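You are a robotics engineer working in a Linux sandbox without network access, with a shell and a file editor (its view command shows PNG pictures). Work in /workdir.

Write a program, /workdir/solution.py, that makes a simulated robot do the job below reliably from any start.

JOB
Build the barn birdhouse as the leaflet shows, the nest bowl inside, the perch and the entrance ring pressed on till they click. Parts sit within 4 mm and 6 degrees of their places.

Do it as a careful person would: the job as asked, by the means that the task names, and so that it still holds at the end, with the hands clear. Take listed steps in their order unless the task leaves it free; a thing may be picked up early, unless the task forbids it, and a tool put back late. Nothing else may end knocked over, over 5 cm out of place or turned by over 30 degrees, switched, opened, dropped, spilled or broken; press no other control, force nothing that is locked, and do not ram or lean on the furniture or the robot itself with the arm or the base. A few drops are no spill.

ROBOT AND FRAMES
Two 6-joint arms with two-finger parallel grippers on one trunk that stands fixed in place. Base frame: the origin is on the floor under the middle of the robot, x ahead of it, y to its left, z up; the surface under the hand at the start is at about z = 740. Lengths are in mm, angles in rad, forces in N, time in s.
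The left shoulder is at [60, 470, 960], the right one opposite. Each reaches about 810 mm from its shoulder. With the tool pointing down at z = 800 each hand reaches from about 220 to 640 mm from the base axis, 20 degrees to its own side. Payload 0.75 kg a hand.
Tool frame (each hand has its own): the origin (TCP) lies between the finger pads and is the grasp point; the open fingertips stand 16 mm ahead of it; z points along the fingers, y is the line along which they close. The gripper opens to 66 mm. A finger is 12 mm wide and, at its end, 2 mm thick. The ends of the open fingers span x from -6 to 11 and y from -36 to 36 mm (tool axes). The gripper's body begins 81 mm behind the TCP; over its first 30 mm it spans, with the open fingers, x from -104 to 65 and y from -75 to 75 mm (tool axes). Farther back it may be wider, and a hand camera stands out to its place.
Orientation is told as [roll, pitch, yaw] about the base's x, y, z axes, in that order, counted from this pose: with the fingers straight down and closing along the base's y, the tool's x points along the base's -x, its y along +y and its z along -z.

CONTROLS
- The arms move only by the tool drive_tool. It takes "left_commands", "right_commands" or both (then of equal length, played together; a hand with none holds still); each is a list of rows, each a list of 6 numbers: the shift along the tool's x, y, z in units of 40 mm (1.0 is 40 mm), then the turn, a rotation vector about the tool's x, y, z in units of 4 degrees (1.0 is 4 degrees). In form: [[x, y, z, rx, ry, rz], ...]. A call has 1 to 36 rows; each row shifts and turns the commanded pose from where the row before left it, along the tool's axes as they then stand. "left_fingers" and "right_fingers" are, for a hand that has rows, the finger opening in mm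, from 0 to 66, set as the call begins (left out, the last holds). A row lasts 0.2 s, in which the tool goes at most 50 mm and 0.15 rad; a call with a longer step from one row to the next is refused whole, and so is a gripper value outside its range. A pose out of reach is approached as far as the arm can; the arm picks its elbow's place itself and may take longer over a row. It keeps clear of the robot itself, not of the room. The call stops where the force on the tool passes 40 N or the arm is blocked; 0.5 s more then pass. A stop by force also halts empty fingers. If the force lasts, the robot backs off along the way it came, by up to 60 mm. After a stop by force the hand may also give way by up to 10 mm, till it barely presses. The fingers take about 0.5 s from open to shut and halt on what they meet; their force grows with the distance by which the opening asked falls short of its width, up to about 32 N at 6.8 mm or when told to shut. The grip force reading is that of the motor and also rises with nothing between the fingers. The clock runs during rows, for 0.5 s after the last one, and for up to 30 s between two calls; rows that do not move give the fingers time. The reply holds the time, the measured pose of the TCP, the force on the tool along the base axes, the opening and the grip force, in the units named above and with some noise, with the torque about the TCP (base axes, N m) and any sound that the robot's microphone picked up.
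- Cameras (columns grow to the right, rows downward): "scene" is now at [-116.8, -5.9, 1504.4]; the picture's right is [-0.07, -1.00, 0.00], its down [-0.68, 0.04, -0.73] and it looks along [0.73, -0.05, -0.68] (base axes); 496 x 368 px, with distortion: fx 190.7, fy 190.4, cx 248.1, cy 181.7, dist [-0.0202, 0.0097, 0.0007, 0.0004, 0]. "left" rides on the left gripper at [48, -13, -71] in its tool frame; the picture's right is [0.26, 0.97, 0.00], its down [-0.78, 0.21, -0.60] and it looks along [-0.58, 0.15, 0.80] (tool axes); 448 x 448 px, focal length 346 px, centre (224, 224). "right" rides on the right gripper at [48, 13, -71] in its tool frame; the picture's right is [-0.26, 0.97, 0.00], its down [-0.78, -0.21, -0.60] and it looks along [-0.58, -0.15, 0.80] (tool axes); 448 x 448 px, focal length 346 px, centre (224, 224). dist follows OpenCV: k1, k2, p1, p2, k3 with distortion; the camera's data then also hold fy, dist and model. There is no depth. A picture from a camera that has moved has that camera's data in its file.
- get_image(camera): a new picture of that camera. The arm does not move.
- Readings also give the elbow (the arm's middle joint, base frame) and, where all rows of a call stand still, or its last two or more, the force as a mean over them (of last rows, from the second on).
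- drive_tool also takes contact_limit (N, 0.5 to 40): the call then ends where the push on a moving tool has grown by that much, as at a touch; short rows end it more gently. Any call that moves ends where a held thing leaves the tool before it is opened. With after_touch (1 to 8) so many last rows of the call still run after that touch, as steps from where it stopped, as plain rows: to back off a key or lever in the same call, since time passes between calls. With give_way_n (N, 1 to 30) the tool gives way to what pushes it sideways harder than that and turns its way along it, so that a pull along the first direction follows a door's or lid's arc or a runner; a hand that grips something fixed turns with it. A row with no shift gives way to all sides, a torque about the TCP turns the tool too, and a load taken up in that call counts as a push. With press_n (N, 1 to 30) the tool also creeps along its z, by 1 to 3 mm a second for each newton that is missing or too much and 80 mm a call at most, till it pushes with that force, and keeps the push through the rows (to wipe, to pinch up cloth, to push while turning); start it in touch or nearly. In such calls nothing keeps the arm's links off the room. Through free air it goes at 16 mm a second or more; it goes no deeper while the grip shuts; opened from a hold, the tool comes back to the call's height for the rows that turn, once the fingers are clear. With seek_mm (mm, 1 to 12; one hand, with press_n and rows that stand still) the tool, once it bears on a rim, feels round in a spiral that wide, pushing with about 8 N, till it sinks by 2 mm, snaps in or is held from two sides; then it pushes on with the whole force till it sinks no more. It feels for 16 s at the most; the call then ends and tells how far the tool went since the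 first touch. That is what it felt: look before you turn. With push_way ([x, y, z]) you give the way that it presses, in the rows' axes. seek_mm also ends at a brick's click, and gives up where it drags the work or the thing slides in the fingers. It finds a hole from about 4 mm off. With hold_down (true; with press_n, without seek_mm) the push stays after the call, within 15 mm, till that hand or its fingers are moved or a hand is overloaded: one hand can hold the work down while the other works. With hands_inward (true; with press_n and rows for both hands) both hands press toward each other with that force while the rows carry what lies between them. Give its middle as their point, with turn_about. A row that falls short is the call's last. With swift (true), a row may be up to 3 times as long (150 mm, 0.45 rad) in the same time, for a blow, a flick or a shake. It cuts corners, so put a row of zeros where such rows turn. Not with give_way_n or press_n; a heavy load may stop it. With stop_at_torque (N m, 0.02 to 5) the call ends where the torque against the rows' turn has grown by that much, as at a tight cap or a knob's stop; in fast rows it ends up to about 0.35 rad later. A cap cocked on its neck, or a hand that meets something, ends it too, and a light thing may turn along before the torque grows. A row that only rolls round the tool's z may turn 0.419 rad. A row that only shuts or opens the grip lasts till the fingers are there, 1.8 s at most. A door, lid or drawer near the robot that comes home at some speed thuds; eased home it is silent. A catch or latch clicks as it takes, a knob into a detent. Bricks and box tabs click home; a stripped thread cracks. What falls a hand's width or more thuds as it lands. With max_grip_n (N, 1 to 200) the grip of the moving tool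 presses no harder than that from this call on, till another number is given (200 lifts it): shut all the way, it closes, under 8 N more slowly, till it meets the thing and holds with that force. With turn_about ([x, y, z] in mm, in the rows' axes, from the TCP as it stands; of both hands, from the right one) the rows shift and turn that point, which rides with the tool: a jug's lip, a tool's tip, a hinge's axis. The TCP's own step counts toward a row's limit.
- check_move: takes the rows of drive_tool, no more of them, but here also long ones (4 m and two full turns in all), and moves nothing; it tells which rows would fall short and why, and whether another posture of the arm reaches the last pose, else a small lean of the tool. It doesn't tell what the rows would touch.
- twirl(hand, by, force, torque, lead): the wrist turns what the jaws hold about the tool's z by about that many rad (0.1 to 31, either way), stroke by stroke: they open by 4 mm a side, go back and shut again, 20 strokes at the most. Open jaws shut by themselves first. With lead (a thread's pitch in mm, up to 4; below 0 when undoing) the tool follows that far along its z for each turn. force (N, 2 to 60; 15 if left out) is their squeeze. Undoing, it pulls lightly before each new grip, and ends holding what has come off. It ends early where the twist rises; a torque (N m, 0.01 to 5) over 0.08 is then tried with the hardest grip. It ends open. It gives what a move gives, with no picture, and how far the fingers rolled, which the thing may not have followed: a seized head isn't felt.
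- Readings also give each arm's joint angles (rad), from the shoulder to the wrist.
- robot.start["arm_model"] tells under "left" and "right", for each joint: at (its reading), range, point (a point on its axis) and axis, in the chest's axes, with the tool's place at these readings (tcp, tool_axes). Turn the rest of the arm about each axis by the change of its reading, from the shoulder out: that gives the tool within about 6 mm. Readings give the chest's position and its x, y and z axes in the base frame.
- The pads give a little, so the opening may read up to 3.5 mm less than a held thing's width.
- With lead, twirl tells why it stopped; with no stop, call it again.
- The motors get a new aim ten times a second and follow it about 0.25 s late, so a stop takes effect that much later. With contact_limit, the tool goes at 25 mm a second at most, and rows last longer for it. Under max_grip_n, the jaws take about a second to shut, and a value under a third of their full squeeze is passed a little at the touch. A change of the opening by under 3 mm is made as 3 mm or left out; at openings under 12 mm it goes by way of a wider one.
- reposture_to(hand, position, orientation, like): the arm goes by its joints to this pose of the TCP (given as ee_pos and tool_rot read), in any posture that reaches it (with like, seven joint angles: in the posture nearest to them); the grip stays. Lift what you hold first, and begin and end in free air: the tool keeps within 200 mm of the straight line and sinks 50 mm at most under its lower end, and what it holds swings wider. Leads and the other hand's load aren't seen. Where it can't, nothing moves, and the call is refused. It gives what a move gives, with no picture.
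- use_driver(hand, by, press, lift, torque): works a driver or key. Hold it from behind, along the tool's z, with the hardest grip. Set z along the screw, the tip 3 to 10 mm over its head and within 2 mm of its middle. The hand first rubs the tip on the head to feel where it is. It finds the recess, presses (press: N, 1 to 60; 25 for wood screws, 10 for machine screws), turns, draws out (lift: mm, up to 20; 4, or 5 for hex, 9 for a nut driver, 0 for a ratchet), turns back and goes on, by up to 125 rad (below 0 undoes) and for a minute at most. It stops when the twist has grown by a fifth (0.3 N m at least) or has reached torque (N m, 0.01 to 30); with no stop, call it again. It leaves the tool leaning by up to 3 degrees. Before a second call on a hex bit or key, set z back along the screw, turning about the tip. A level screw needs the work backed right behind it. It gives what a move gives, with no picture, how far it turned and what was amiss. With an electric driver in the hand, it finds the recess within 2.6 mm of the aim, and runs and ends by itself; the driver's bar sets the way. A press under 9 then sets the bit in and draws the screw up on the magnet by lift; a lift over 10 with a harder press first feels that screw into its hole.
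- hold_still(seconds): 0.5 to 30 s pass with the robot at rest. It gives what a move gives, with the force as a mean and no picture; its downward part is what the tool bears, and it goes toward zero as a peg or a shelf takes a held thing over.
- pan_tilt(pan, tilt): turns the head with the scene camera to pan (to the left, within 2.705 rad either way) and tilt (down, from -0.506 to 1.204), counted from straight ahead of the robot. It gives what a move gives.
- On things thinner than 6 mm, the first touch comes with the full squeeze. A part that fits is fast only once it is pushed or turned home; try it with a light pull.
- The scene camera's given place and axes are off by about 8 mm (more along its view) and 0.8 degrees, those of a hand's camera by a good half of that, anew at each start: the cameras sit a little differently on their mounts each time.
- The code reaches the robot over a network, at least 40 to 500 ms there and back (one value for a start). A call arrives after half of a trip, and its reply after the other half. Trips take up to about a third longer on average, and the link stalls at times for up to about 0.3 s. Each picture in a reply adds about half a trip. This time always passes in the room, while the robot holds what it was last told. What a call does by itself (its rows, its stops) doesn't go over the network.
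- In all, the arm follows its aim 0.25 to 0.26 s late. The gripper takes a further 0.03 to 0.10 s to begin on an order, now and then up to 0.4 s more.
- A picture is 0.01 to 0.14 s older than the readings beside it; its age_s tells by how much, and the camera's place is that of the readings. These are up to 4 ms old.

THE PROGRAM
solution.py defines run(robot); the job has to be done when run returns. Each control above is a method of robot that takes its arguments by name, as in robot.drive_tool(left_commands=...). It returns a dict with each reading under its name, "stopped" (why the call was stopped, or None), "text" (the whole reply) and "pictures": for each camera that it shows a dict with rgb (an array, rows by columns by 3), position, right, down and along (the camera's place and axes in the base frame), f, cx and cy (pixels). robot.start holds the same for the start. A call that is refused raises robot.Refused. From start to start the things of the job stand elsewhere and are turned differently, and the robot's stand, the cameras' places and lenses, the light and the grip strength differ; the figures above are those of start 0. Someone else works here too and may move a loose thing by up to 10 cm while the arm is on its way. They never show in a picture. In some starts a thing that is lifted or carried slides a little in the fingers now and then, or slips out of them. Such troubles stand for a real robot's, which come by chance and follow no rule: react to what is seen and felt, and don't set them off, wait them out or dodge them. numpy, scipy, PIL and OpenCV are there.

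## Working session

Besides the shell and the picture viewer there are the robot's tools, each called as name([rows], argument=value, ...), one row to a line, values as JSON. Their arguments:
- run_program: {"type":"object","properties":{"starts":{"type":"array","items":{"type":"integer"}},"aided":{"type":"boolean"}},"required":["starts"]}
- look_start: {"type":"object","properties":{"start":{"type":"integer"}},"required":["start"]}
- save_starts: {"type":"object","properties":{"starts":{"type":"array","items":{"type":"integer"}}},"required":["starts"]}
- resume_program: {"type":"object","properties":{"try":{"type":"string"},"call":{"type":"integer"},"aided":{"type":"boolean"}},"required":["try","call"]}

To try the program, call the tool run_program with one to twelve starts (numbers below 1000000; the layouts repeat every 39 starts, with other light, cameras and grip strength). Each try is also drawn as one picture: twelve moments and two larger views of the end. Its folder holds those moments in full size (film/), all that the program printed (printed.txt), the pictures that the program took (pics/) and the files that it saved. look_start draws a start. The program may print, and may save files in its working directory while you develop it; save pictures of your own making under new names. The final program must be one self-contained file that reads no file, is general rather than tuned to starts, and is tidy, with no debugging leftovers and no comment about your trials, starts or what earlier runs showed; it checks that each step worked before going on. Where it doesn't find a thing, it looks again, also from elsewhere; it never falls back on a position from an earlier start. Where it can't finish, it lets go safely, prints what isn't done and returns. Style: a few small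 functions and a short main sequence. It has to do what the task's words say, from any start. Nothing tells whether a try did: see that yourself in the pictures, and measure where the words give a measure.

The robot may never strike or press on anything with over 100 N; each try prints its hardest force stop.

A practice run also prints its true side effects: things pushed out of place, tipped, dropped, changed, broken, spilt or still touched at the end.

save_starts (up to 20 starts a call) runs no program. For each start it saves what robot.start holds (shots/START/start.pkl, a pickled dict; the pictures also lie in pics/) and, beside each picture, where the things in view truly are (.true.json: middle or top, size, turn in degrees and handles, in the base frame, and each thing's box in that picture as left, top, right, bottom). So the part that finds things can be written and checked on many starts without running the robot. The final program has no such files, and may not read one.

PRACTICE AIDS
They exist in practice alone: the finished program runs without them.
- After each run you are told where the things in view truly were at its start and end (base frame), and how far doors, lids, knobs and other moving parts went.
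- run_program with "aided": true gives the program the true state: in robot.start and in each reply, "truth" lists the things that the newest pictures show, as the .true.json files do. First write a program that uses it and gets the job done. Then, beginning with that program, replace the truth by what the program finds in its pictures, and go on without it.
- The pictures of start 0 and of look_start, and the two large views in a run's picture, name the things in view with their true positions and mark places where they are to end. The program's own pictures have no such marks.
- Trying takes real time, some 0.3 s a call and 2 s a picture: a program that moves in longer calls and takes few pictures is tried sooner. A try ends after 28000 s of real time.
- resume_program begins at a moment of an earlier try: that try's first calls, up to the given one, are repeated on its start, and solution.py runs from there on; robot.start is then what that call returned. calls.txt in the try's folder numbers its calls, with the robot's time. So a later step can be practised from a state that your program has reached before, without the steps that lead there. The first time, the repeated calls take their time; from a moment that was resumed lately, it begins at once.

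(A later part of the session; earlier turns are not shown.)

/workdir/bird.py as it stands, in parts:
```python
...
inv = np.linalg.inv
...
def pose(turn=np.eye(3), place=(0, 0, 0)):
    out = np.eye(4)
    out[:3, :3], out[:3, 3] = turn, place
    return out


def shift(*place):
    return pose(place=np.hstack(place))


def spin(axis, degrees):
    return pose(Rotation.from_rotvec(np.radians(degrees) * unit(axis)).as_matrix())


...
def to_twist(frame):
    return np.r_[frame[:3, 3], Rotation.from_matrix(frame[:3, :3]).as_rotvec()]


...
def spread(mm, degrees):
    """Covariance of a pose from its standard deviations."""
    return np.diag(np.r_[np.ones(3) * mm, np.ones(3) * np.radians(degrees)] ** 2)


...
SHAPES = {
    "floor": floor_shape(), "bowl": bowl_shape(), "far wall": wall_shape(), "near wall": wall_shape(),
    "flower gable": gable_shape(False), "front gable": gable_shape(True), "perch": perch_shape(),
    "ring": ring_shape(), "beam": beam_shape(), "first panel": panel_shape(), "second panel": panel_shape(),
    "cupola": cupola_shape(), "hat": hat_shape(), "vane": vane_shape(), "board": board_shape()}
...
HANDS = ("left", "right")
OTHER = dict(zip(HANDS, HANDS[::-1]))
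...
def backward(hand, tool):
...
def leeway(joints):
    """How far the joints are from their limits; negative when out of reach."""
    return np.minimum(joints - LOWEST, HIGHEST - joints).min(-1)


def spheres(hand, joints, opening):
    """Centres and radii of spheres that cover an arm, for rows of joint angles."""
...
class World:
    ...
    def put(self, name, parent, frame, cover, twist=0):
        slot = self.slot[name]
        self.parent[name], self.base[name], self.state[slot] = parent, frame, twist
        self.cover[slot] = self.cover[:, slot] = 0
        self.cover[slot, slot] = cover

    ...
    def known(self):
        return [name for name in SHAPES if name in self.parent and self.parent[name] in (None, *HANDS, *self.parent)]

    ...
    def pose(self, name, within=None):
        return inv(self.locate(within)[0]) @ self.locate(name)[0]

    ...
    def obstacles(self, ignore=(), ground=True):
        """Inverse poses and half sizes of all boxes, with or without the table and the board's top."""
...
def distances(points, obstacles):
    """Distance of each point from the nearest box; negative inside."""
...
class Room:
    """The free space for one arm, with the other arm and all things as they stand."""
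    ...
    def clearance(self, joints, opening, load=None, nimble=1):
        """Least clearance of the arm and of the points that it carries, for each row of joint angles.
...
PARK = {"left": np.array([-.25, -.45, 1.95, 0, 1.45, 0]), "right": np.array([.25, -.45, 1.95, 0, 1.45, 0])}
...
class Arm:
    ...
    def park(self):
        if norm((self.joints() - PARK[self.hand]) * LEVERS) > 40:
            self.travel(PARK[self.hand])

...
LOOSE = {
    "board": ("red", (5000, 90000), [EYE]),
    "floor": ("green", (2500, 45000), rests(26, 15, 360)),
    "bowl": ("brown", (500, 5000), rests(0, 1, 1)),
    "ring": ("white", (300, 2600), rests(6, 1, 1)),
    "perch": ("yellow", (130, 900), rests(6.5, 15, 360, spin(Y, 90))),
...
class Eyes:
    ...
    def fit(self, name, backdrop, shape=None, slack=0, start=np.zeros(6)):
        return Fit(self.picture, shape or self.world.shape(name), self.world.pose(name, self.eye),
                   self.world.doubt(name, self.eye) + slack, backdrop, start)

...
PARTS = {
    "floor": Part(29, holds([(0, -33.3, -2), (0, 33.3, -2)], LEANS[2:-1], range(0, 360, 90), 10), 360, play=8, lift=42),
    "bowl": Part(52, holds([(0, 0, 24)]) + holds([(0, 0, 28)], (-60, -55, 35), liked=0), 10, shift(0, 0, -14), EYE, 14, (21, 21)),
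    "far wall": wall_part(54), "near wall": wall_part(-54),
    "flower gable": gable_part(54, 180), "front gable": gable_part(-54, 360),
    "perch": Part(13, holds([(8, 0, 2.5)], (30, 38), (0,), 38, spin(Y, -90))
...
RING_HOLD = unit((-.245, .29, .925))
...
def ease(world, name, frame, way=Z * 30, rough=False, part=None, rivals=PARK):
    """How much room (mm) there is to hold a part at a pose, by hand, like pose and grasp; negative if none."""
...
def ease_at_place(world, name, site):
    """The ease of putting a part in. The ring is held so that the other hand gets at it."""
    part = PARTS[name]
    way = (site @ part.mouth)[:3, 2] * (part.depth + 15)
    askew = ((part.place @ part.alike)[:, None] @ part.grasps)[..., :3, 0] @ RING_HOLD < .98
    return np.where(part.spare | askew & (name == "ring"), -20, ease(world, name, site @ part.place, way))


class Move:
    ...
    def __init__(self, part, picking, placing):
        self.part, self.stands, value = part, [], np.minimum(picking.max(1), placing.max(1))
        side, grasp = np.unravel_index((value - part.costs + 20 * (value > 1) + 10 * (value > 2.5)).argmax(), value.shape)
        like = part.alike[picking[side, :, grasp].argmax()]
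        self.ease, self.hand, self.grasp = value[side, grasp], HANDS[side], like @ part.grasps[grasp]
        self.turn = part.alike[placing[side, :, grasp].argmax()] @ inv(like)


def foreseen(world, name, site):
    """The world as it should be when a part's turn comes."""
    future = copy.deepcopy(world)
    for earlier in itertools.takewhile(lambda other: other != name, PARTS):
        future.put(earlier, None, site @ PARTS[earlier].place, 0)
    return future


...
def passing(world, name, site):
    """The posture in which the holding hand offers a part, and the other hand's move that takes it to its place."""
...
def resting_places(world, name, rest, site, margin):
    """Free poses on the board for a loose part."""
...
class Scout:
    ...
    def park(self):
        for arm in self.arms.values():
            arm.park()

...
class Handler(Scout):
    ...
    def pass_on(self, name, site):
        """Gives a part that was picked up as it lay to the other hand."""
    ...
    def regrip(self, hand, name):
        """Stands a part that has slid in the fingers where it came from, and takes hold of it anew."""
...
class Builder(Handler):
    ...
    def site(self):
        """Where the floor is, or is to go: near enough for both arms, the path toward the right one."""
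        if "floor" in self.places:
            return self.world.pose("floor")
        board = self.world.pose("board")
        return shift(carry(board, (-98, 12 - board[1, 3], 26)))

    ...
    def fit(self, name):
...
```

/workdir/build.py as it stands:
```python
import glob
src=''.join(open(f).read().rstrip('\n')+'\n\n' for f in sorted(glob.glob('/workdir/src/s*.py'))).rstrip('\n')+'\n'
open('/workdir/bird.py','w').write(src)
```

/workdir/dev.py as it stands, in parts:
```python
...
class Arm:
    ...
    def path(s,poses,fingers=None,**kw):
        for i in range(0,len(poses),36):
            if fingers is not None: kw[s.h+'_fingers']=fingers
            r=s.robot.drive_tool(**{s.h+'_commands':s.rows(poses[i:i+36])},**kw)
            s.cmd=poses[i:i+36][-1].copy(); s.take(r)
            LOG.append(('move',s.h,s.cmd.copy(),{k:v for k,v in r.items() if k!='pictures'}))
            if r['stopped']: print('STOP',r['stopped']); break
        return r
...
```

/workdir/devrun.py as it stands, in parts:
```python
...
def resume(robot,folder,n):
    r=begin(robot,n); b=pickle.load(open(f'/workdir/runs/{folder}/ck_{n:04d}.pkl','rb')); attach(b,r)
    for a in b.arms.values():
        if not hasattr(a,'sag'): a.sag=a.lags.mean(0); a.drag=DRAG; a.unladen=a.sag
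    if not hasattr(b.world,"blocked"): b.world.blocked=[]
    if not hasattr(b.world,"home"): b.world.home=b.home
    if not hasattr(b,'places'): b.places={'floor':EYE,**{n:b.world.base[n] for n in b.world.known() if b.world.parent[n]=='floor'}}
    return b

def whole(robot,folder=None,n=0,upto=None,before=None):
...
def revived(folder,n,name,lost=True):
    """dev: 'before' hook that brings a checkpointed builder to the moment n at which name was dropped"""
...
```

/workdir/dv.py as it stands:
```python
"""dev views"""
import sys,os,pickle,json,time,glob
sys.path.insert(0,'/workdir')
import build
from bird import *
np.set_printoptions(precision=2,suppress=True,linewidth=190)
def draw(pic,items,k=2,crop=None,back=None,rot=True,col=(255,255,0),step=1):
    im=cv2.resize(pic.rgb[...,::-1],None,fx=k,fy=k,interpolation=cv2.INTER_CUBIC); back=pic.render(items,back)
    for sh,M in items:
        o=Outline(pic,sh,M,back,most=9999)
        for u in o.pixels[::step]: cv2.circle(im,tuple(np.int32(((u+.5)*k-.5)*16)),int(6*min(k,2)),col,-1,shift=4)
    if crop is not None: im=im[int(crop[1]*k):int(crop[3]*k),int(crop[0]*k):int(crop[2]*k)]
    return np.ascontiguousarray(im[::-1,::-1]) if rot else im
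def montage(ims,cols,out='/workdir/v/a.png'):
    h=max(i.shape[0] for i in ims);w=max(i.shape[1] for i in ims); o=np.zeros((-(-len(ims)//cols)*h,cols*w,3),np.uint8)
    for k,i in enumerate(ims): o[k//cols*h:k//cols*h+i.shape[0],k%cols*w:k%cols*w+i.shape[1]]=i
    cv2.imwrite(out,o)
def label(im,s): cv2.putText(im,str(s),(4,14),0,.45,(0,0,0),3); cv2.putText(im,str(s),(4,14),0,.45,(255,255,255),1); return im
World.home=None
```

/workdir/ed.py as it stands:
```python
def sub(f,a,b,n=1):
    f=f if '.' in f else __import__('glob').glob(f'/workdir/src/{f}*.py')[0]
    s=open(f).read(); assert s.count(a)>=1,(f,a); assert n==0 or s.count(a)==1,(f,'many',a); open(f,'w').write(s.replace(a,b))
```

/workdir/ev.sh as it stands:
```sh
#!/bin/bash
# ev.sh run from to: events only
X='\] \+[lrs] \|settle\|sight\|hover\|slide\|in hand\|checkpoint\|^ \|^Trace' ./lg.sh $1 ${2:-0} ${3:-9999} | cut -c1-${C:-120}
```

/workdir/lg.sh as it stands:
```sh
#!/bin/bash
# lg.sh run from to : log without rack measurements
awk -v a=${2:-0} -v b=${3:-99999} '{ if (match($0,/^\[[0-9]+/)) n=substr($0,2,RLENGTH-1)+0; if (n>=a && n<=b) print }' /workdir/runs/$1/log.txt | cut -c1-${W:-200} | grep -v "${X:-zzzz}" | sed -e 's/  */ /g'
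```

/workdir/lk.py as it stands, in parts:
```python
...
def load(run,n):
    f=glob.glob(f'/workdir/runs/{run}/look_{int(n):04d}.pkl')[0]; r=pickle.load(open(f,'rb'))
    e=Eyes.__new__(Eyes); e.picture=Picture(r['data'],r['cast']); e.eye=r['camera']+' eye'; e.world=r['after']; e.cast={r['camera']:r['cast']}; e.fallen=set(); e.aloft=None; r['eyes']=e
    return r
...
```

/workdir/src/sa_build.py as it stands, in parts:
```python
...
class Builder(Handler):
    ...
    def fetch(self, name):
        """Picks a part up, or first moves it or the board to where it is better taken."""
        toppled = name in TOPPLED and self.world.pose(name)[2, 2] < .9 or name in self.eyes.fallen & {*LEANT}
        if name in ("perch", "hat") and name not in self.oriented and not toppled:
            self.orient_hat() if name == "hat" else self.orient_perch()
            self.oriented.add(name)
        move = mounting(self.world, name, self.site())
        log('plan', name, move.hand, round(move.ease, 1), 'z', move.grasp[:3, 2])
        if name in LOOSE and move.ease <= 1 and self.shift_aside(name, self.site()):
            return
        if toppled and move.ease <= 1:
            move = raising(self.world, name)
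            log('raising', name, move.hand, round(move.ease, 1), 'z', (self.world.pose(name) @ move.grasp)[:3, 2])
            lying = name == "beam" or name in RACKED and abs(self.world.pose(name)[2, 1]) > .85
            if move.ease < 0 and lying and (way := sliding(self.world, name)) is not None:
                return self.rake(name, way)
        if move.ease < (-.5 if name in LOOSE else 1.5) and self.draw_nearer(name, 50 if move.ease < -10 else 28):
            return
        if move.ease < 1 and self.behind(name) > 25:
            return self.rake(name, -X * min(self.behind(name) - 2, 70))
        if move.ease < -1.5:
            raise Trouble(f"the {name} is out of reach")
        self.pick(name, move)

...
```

```bash
cd /workdir && python - <<'E'
from ed import sub
sub('s8','''def passing(world, name, site):
    """The posture in which the holding hand offers a part, and the other hand's move that takes it to its place."""
    giver, options = world.parent[name], []
    held, placing = world.pose(name, giver), ease_at_place(foreseen(world, name, site), name, site)
    placing[HANDS.index(giver)] = -20
''','''def passing(world, name, placing):
    """The posture in which the holding hand offers a part, and the other hand's move that takes it on."""
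    giver, options = world.parent[name], []
    held, placing[HANDS.index(giver)] = world.pose(name, giver), -20
''')
sub('s8','''    part = PARTS[name]
    way = (site @ part.mouth)''','''    part, world = PARTS[name], foreseen(world, name, site)
    way = (site @ part.mouth)''')
sub('s8','ease_at_place(future, name, site))','ease_at_place(world, name, site))')
sub('s8','goal = ease_at_place(foreseen(world, name, site), name, site)','goal = ease_at_place(world, name, site)')
sub('sa','''    def pass_on(self, name, site):
        """Gives a part that was picked up as it lay to the other hand."""
        (joints, move), giver, opening = passing(self.world, name, site), self.arms[self.move.hand], self.move.part.opening
''','''    def pass_on(self, name, placing):
        """Gives the held part to the other hand, in a grasp that suits the ease of placing it."""
        (joints, move), giver, opening = passing(self.world, name, placing), self.arms[self.move.hand], self.move.part.opening
''')
sub('sa','''        elif world.parent[name] in HANDS:
            self.fit(name) if self.move.part is PARTS[name] else self.pass_on(name, self.site())
''','''        elif world.parent[name] in HANDS and self.move.part is PARTS[name]:
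            self.fit(name)
        elif world.parent[name] in HANDS:
            self.pass_on(name, ease_at_place(world, name, self.site()))
''')
sub('sa','''    def behind(self, name):''','''    def turn_over(self, name, site):
        """Gives the held part to the other hand, to be set down with its other face up where both hands reach it."""
        world, hand = self.world, self.move.hand
        stand = max(resting_places(world, name, LOOSE[name][2][0], site, 16),
                    key=lambda frame: ease(world, name, frame).max((1, 2)).min())
        world.put(name, hand, world.pose(name, hand) @ spin(X, 180), spread(.8, .8))
        self.pass_on(name, ease(world, name, stand))
        self.move.stands = [stand @ self.move.turn]

    def behind(self, name):''')
sub('sa','self.places, self.snapped, self.oriented = {}, set(), set()','self.places, self.snapped, self.oriented, self.dropped = {}, set(), set(), set()')
sub('sa','''            self.eyes.fallen.add(name)
''','''            self.eyes.fallen.add(name)
            self.dropped.add(name)
''')
sub('sa','''or starts afresh with a held part that makes no headway."""''','''or starts afresh with a held part that makes no headway: a fallen ring may be the wrong way round."""''')
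sub('sa','''            self.arms[OTHER[self.move.hand]].park()
            self.regrip(self.move.hand, name)
''','''            self.arms[OTHER[self.move.hand]].park()
            if name == "ring" and name in self.dropped and not self.move.stands:
                return self.turn_over(name, self.site())
            self.regrip(self.move.hand, name)
''')
E
python build.py; grep -n "ease_at_place" bird.py; python - <<'E'
import re
s=open('/workdir/devrun.py').read()
s=s.replace('''    if not hasattr(b.world,"blocked")''','''    if not hasattr(b,"dropped"): b.dropped=set()
    if hasattr(b,"move") and not hasattr(b.move,"stands"): b.move.stands=[]
    if not hasattr(b.world,"blocked")''')
open('/workdir/devrun.py','w').write(s)
E
cat > solution.py <<'E'
import sys; sys.path.insert(0,'/workdir')
from devrun import *
def run(robot):
    whole(robot,'049_start367',366,upto='ring',before=revived('049_start367',381,'ring'))
E
```

```text
1412:def ease_at_place(world, name, site):
1441:    return Move(PARTS[name], ease(future, name, future.pose(name)), ease_at_place(world, name, site))
1513:    goal = ease_at_place(world, name, site)
2349:            self.pass_on(name, ease_at_place(world, name, self.site()))
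```

resume_program(try="049_start367", call=381)

```text
start 367: the program ran to its end; ended at 3081 s after 866 calls; force stops 0; side effects: none; picture: runs/052_start367/film.png
truly, at the start (base frame, mm): birdhouse floor middle [420.0, -20.0, 759.0], turned -90.0 degrees; nest bowl middle [585.0, 37.0, 763.0], turned -97.0 degrees; front gable middle [575.0, 160.0, 820.0], turned -90.0 degrees; flower gable middle [580.0, 305.0, 820.0], turned -90.0 degrees; window wall middle [480.0, 302.0, 804.0], turned -90.0 degrees; roof panel middle [580.0, -275.0, 783.0], turned -161.0 degrees; window wall middle [480.0, 158.0, 804.0], turned -90.0 degrees; roof panel middle [510.0, -275.0, 783.0], turned -161.0 degrees; ridge beam middle [446.0, 162.0, 765.0], turned -174.0 degrees; wooden cupola middle [312.0, 325.0, 763.0], turned 14.0 degrees; cupola roof middle [303.0, 222.0, 758.0], turned -147.0 degrees; rooster vane middle [425.0, -221.0, 772.0], turned -90.0 degrees; entrance ring middle [353.0, -296.0, 752.0], turned 144.0 degrees; wooden perch middle [341.0, -385.0, 752.0], turned -173.0 degrees; birdhouse project board middle [450.0, -20.0, 749.0], turned -90.0 degrees
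truly, at the end (base frame, mm): birdhouse floor middle [372.0, 21.0, 759.0], turned 4.0 degrees; nest bowl middle [371.0, 31.0, 775.0], turned 158.0 degrees; front gable middle [376.0, -27.0, 833.0], turned 4.0 degrees; flower gable middle [367.0, 85.0, 833.0], turned 4.0 degrees; window wall middle [425.0, 35.0, 817.0], turned -86.0 degrees; roof panel middle [581.0, -274.0, 783.0], turned -4.0 degrees; window wall middle [318.0, 27.0, 817.0], turned -86.0 degrees; roof panel middle [511.0, -274.0, 783.0], turned -4.0 degrees; ridge beam middle [459.0, 167.0, 762.0], turned -176.0 degrees; wooden cupola middle [313.0, 326.0, 763.0], turned 14.0 degrees; cupola roof middle [304.0, 223.0, 758.0], turned -147.0 degrees; rooster vane middle [428.0, -221.0, 773.0], turned -90.0 degrees; entrance ring middle [530.0, -18.0, 752.0], turned -31.0 degrees; wooden perch middle [378.0, -45.0, 818.0], turned 4.0 degrees
ring: the ring did not click
ring: the ring did not click
FAILED Trouble('the ring does not get to its place')
```

```bash
cd /workdir; C=150 ./ev.sh 052_start367 380 620 | grep -v "\] rock" | head -70
```

```text
[387 890s] spot score ring 0.83
[387 890s] plan ring right 9.9 z [ 0.25 0.15 -0.96]
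[394 903s] gripped ring 46.8 [-1.5 -0.29 0.04 0.01 -0.65 -0. ]
[403 927s] hampered? 0.8 4.1 0.6
[405 927s] hook [np.float64(27.9)]
[411 938s] pinching (np.float64(2.6666666666666665), 3)
[417 952s] clinch left [ 0.57 0. -0.82] 19.2 33.5 [ 0.96 0.61 1.97 -0.22 0.35 -0.12]
[423 962s] pinching (np.float64(1.6666666666666667), 4)
[433 979s] clinch left [ 0.34 0. -0.94] 19.6 33.0 [ 0.24 -1.28 1.6 0.22 0.1 0.25]
[439 989s] pinching (np.float64(0.6666666666666665), 1)
[445 999s] clinch left [ 0.57 0. -0.82] 19.4 33.1 [-1.38 -0. 0.6 -0.1 -0.08 0.07]
[452 1012s] TROUBLE the ring did not click
[458 1021s] hampered? 1.3 3.5 0.56
[460 1021s] hook [np.float64(24.7)]
[465 1030s] pinching (np.float64(0.6666666666666665), 3)
[472 1043s] clinch left [ 0.57 0. -0.82] 19.4 33.0 [-3.52 1. -0.08 -0.24 -0.36 -0.24]
[478 1053s] pinching (np.float64(0.3333333333333335), 2)
[487 1067s] clinch left [ 0.5 0. -0.87] 19.6 32.5 [ 0.28 0.07 -0.07 0.41 0.04 -0.18]
[493 1078s] pinching (np.float64(0.988798622738301), 2)
[499 1087s] clinch left [ 0.64 0. -0.77] 19.6 32.7 [-0.94 -0.32 -0.15 0.06 -0.2 0.18]
[506 1100s] TROUBLE the ring did not click
[507 1106s] passing 418 (np.float64(4.790141574069725), 0, array([0.67, 0.5 , 1.37, 1.48, 1.12, 0.3 ]))
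[517 1155s] gripped ring 46.6 [ 0.29 0.36 -0.81 0.14 0.32 0.19]
[531 1187s] set down [ 0.19 1.66 0.24 0.13 0.05 -0.07]
[534 1191s] plan ring right -15.5 z [ 0.28 -0.08 -0.96]
[534 1191s] relay ring right 3.467058328196664 [535.89 -20.57 751.13]
[542 1235s] gripped ring 46.1 [-0.54 2.01 0.15 -0.14 -0.41 -0.01]
[549 1247s] set down [ 0.11 0.31 0.07 0.16 0.16 -0.11]
[552 1251s] plan ring right -10.6 z [-0.25 0.15 -0.96]
[552 1251s] relay ring right 6.767133403744799 [535.89 -20.55 751.1 ]
[560 1287s] gripped ring 46.1 [-1.15 0.66 0.12 0.26 -0.41 -0.04]
[567 1296s] set down [-1.84 1.61 0.25 0.34 0.16 -0.03]
[570 1300s] plan ring right -10.6 z [-0.25 0.15 -0.96]
[570 1300s] relay ring right 6.645501829416961 [535.89 -20.55 751.09]
[581 1339s] gripped ring 46.2 [-0.65 0.19 -0.26 0.28 -0.44 0.34]
[588 1349s] set down [-0.56 1.33 -0.1 0.2 0.13 -0.14]
[591 1353s] plan ring right -10.6 z [-0.25 0.15 -0.96]
[591 1353s] relay ring right 6.985481033820228 [535.89 -20.55 751.09]
[598 1385s] gripped ring 46.1 [-0.67 0.78 -0.17 0.06 -0.19 0.02]
[606 1396s] set down [-0.9 0.33 -0.3 -0.03 0.14 -0.11]
[609 1400s] plan ring right -10.6 z [-0.25 0.15 -0.96]
[609 1400s] relay ring right 6.583601861440223 [535.9 -20.55 751.07]
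[616 1433s] gripped ring 46.1 [ 1.6 -0.07 -1.83 0.14 -0.23 0.11]
```

```bash
cd /workdir && cat t37.py; cat > t52.py <<'E'
from lk import *
np.set_printoptions(precision=2,suppress=True,linewidth=200)
for run,n in (('052_start367',387),('052_start367',552),('049_start367',581)):
    w=load(run,n)['after']; site=w.pose('floor'); name='ring'; f=foreseen(w,name,site)
    a=ease(f,name,f.pose(name)).max(1); b=ease_at_place(w,name,site)
    print(run,n,'floor',site[:3,3],np.degrees(to_twist(site)[3:]),'\n pick',a[1],'\n place',b.max(1)[1])
    P=PARTS[name]; k,g=np.unravel_index(b[1].argmax(),b[1].shape); T=site@P.place@P.alike[k]@P.grasps[g]
    q=backward('right',np.array([T,T@shift(0,0,-45),shift((site@P.mouth)[:3,2]*21)@T])); room=Room(f,'right',[name],PARK['left'])
    print(leeway(q),room.clearance(q,66,nimble=3))
    c,rad=spheres('right',q,66)
    for o in f.known():
        d=(distances(c,f.obstacles([x for x in SHAPES if x!=o],ground=False))-rad).min()
        if d<12: print('   ',o,d.round(1),f.pose(o)[:3,3])
E
python t52.py
```

```text
from dv import *
import bird
bird.log=lambda *a: print('  log',*a)
np.set_printoptions(precision=1,suppress=True,linewidth=190)
run,n,name=sys.argv[1:4]; name=name.replace('_',' ')
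w=pickle.load(open(f'runs/{run}/look_{int(n):04d}.pkl','rb'))['after']
site=w.pose('floor'); print(site[:3,3],w.pose(name)[:3,3]); f=foreseen(w,name,site)
print('pick',ease(f,name,f.pose(name)).max(1)); print('rough',ease(f,name,f.pose(name),rough=True).max(1)); print('place',ease_at_place(f,name,site).max(1))
part=PARTS[name]; way=(site @ part.mouth)[:3, 2] * (part.depth + 15)
print('rough',ease(f,name,site@part.place,way,rough=True).max(1))
052_start367 387 floor [360.44  14.11 770.94] [ 0.22 -0.15  0.11] 
 pick [ 0.78  8.53  9.02 11.52 11.38 11.46 11.67 10.07  8.02  1.45] 
 place [-20.   -20.   -20.     9.92 -20.   -20.   -20.   -20.   -20.   -20.  ]
[0.59 0.52 0.58] [11.4  19.46 13.72]
    front gable 3.8 [360.55 -39.89 770.74]
052_start367 552 floor [373.96  27.62 770.48] [-0.07 -0.81  3.3 ] 
 pick [  0.     7.33   6.77  -5.49 -15.5  -15.5    1.56   3.79   0.93  -4.72] 
 place [-20.   -20.   -20.   -10.58 -20.   -20.   -20.   -20.   -20.   -20.  ]
[0.54 0.62 0.56] [ -2.9   -2.82 -12.  ]
    front gable 3.8 [377.07 -26.29 770.57]
    vane -12.0 [ 430.79 -222.28  756.94]
049_start367 581 floor [375.61  31.91 770.58] [ 0.89 -0.99  4.19] 
 pick [ 2.64  8.35  8.99 11.79 11.96 11.97 11.12 10.18  9.   -1.91] 
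 place [-20.   -20.   -20.   -15.24 -20.   -20.   -20.   -20.   -20.   -20.  ]
[0.52 0.6  0.54] [ -1.08  -9.52 -17.27]
    front gable 3.8 [379.55 -21.94 769.77]
    vane -17.3 [ 430.84 -222.23  757.11]
```

```bash
cd /workdir && python - <<'E'
from ed import sub
sub('s8','''    askew = ((part.place @ part.alike)[:, None] @ part.grasps)[..., :3, 0] @ RING_HOLD < .98
    return np.where(part.spare | askew & (name == "ring"), -20, ease(world, name, site @ part.place, way))
''','''    aligned = ((part.place @ part.alike)[:, None] @ part.grasps)[..., :3, 0] @ RING_HOLD + 2 * (name != "ring")
    most = np.select([part.spare | (aligned < .96), aligned < .98], [-20, 1.5], np.inf)
    return np.minimum(ease(world, name, site @ part.place, way), most)
''')
sub('s8','''        self.turn = part.alike[placing[side, :, grasp].argmax()] @ inv(like)
''','''        self.turn, self.best = part.alike[placing[side, :, grasp].argmax()] @ inv(like), placing.max()
''')
sub('sa','if name in LOOSE and move.ease <= 1 and self.shift_aside','if name in LOOSE and move.ease < min(move.best, 1) and self.shift_aside')
E
python build.py; python t52.py | grep place; for d in runs/0{36,37,39,41,44,46,51}*; do if grep 'clinch left' $d/log.txt | grep -qv snap; then echo "$d $(grep 'clinch left\|\] rock' $d/log.txt | sed 's/\[[^]]*\]//g; s/{.*//' | tr -s ' ' | tr '\n' ';' | cut -c1-230)"; fi; done; grep -h pinching runs/051*/log.txt | awk '{print $4,$5}' | sed 's/[(),]//g; s/np.float64//' | awk '{printf "%.1f/%s ", $1,$2}'; ls runs/052_start367 | grep "look_05[23]"
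```

```text
 place [-20.   -20.   -20.     9.92 -20.   -20.   -20.   -20.   -20.   -20.  ]
 place [-20.  -20.  -20.    1.5 -20.  -20.  -20.  -20.  -20.  -20. ]
 place [-20.   -20.   -20.    -1.39 -20.   -20.   -20.   -20.   -20.   -20.  ]
runs/036_start205  clinch left 19.5 30.1 ; rock 3 2 snap ; rock 0 0 snap ;
runs/036_start207  clinch left 19.6 24.9 ; rock 3 2 snap ; rock 0 0 snap ;
runs/036_start215  clinch left 19.5 32.7 ; rock 3 2 snap ; rock 0 0 snap ;
runs/039_start242  clinch left 19.4 32.8 ; rock 3 2 snap ; rock 0 0 snap ;
runs/041_start263  clinch left 19.4 32.9 ; rock 3 2 snap ; rock 0 0 snap ;
runs/041_start277  clinch left 19.2 25.9 ; rock 3 2 snap ; rock 0 0 snap ;
runs/044_start268  clinch left 19.4 31.9 ; rock 3 2 snap ; rock 0 0 snap ;
runs/046_start316  clinch left 19.5 32.9 ; rock 3 2 snap ; rock 0 0 snap ;
runs/046_start356  clinch left 19.6 32.6 ; rock 3 2 snap ; rock 0 0 snap ;
runs/046_start360  clinch left 19.5 33.2 ; rock 3 2 snap ; rock 0 0 snap ;
runs/051_start383  clinch left 19.5 33.3 ; rock 3 2 snap ; rock 0 0 snap ;
3.0/0 2.7/3 3.0/0 1.0/0 3.0/2 3.0/0 3.0/2 3.0/0 3.0/2 3.0/0 3.0/2 3.0/0 2.7/2 3.0/0 3.0/2 3.0/0 3.0/2 3.0/0 3.0/2 3.0/0 3.0/2 3.0/0 3.0/2 look_0521.pkl
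look_0524.pkl
look_0534.pkl
look_0537.pkl
look_0539.pkl
```

```bash
cd /workdir && ls && cat wrapper.py && cat final.py && wc -l src/*.py && cat ev.sh lg.sh
```

```text
__pycache__
an13.py
an22.py
an25.py
an25b.py
bird.py
build.py
dev.py
devrun.py
dropper.py
dv.py
e1.py
e2.py
e3.py
e4.py
ed.py
ev.sh
final.py
final_solution.py
gb.py
gt.py
kin.py
ld.py
lg.sh
lk.py
mem.sh
p0.txt
p1.txt
pd.py
pics
plan39.py
pushes.py
refit.py
ro.sh
rp.py
runs
shapes0.py
shots
sl.py
solution.py
src
src_c10
src_c11a
src_c12
src_c13
src_c14
src_c15
src_c5
src_c6
src_c7
src_c8
src_c9
st.py
start0
t1.py
t10.py
t11.py
t12.py
t13.py
t14.py
t15.py
t16.py
t17.py
t18.py
t19.py
t2.py
t20.py
t21.py
t22.py
t23.py
t24.py
t25.py
t26.py
t27.py
t28.py
t29.py
t3.py
t30.py
t31.py
t32.py
t33.py
t34.py
t35.py
t36.py
t37.py
t38.py
t39.py
t4.py
t40.py
t41.py
t42.py
t43.py
t44.py
t45.py
t46.py
t47.py
t48.py
t49.py
t5.py
t50.py
t51.py
t52.py
t6.py
t7.py
t8.py
t9.py
tab.py
tab2.py
tr.py
tries.py
tune.py
up.py
v
vis0.py
whole.py
wrapper.py
import sys; sys.path.insert(0,'/workdir')
from devrun import *
def run(robot):
    whole(robot)
"""bird.py -> final_solution.py without the dev logging"""
import ast,re,build
src=open('/workdir/bird.py').read()
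src=re.sub(r'\n    def report\(self, tag\):\n.*\n','',src)
src=re.sub(r'return log\(.*\n','return\n',src)
src=re.sub(r'\n *(log\(|self\.report\(|self\.last, self\.scale =).*','',src)
src=src.replace('fitting = self.f = Fitting','fitting = Fitting')
src=re.sub(r'(\S)\n\n(# -{20,})',r'\1\n\n\n\2',src)
src=re.sub(r'(\S)\n\n(def run\()',r'\1\n\n\n\2',src)
ast.parse(src); assert not re.search(r'(?<![.\w])log\((?!red|blue)',src)
open('/workdir/final_solution.py','w').write(src); print(len(src.splitlines()),'lines; longest',max(map(len,src.splitlines())))
    89 src/s1_geometry.py
   230 src/s2_shapes.py
   227 src/s3_vision.py
    73 src/s4_kinematics.py
   151 src/s5_world.py
   254 src/s6_arm.py
   233 src/s7_eyes.py
   335 src/s8_plan.py
   164 src/s9_scout.py
   692 src/sa_build.py
    15 src/sb_main.py
  2463 total
#!/bin/bash
# ev.sh run from to: events only
X='\] \+[lrs] \|settle\|sight\|hover\|slide\|in hand\|checkpoint\|^ \|^Trace' ./lg.sh $1 ${2:-0} ${3:-9999} | cut -c1-${C:-120}
#!/bin/bash
# lg.sh run from to : log without rack measurements
awk -v a=${2:-0} -v b=${3:-99999} '{ if (match($0,/^\[[0-9]+/)) n=substr($0,2,RLENGTH-1)+0; if (n>=a && n<=b) print }' /workdir/runs/$1/log.txt | cut -c1-${W:-200} | grep -v "${X:-zzzz}" | sed -e 's/  */ /g'
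```

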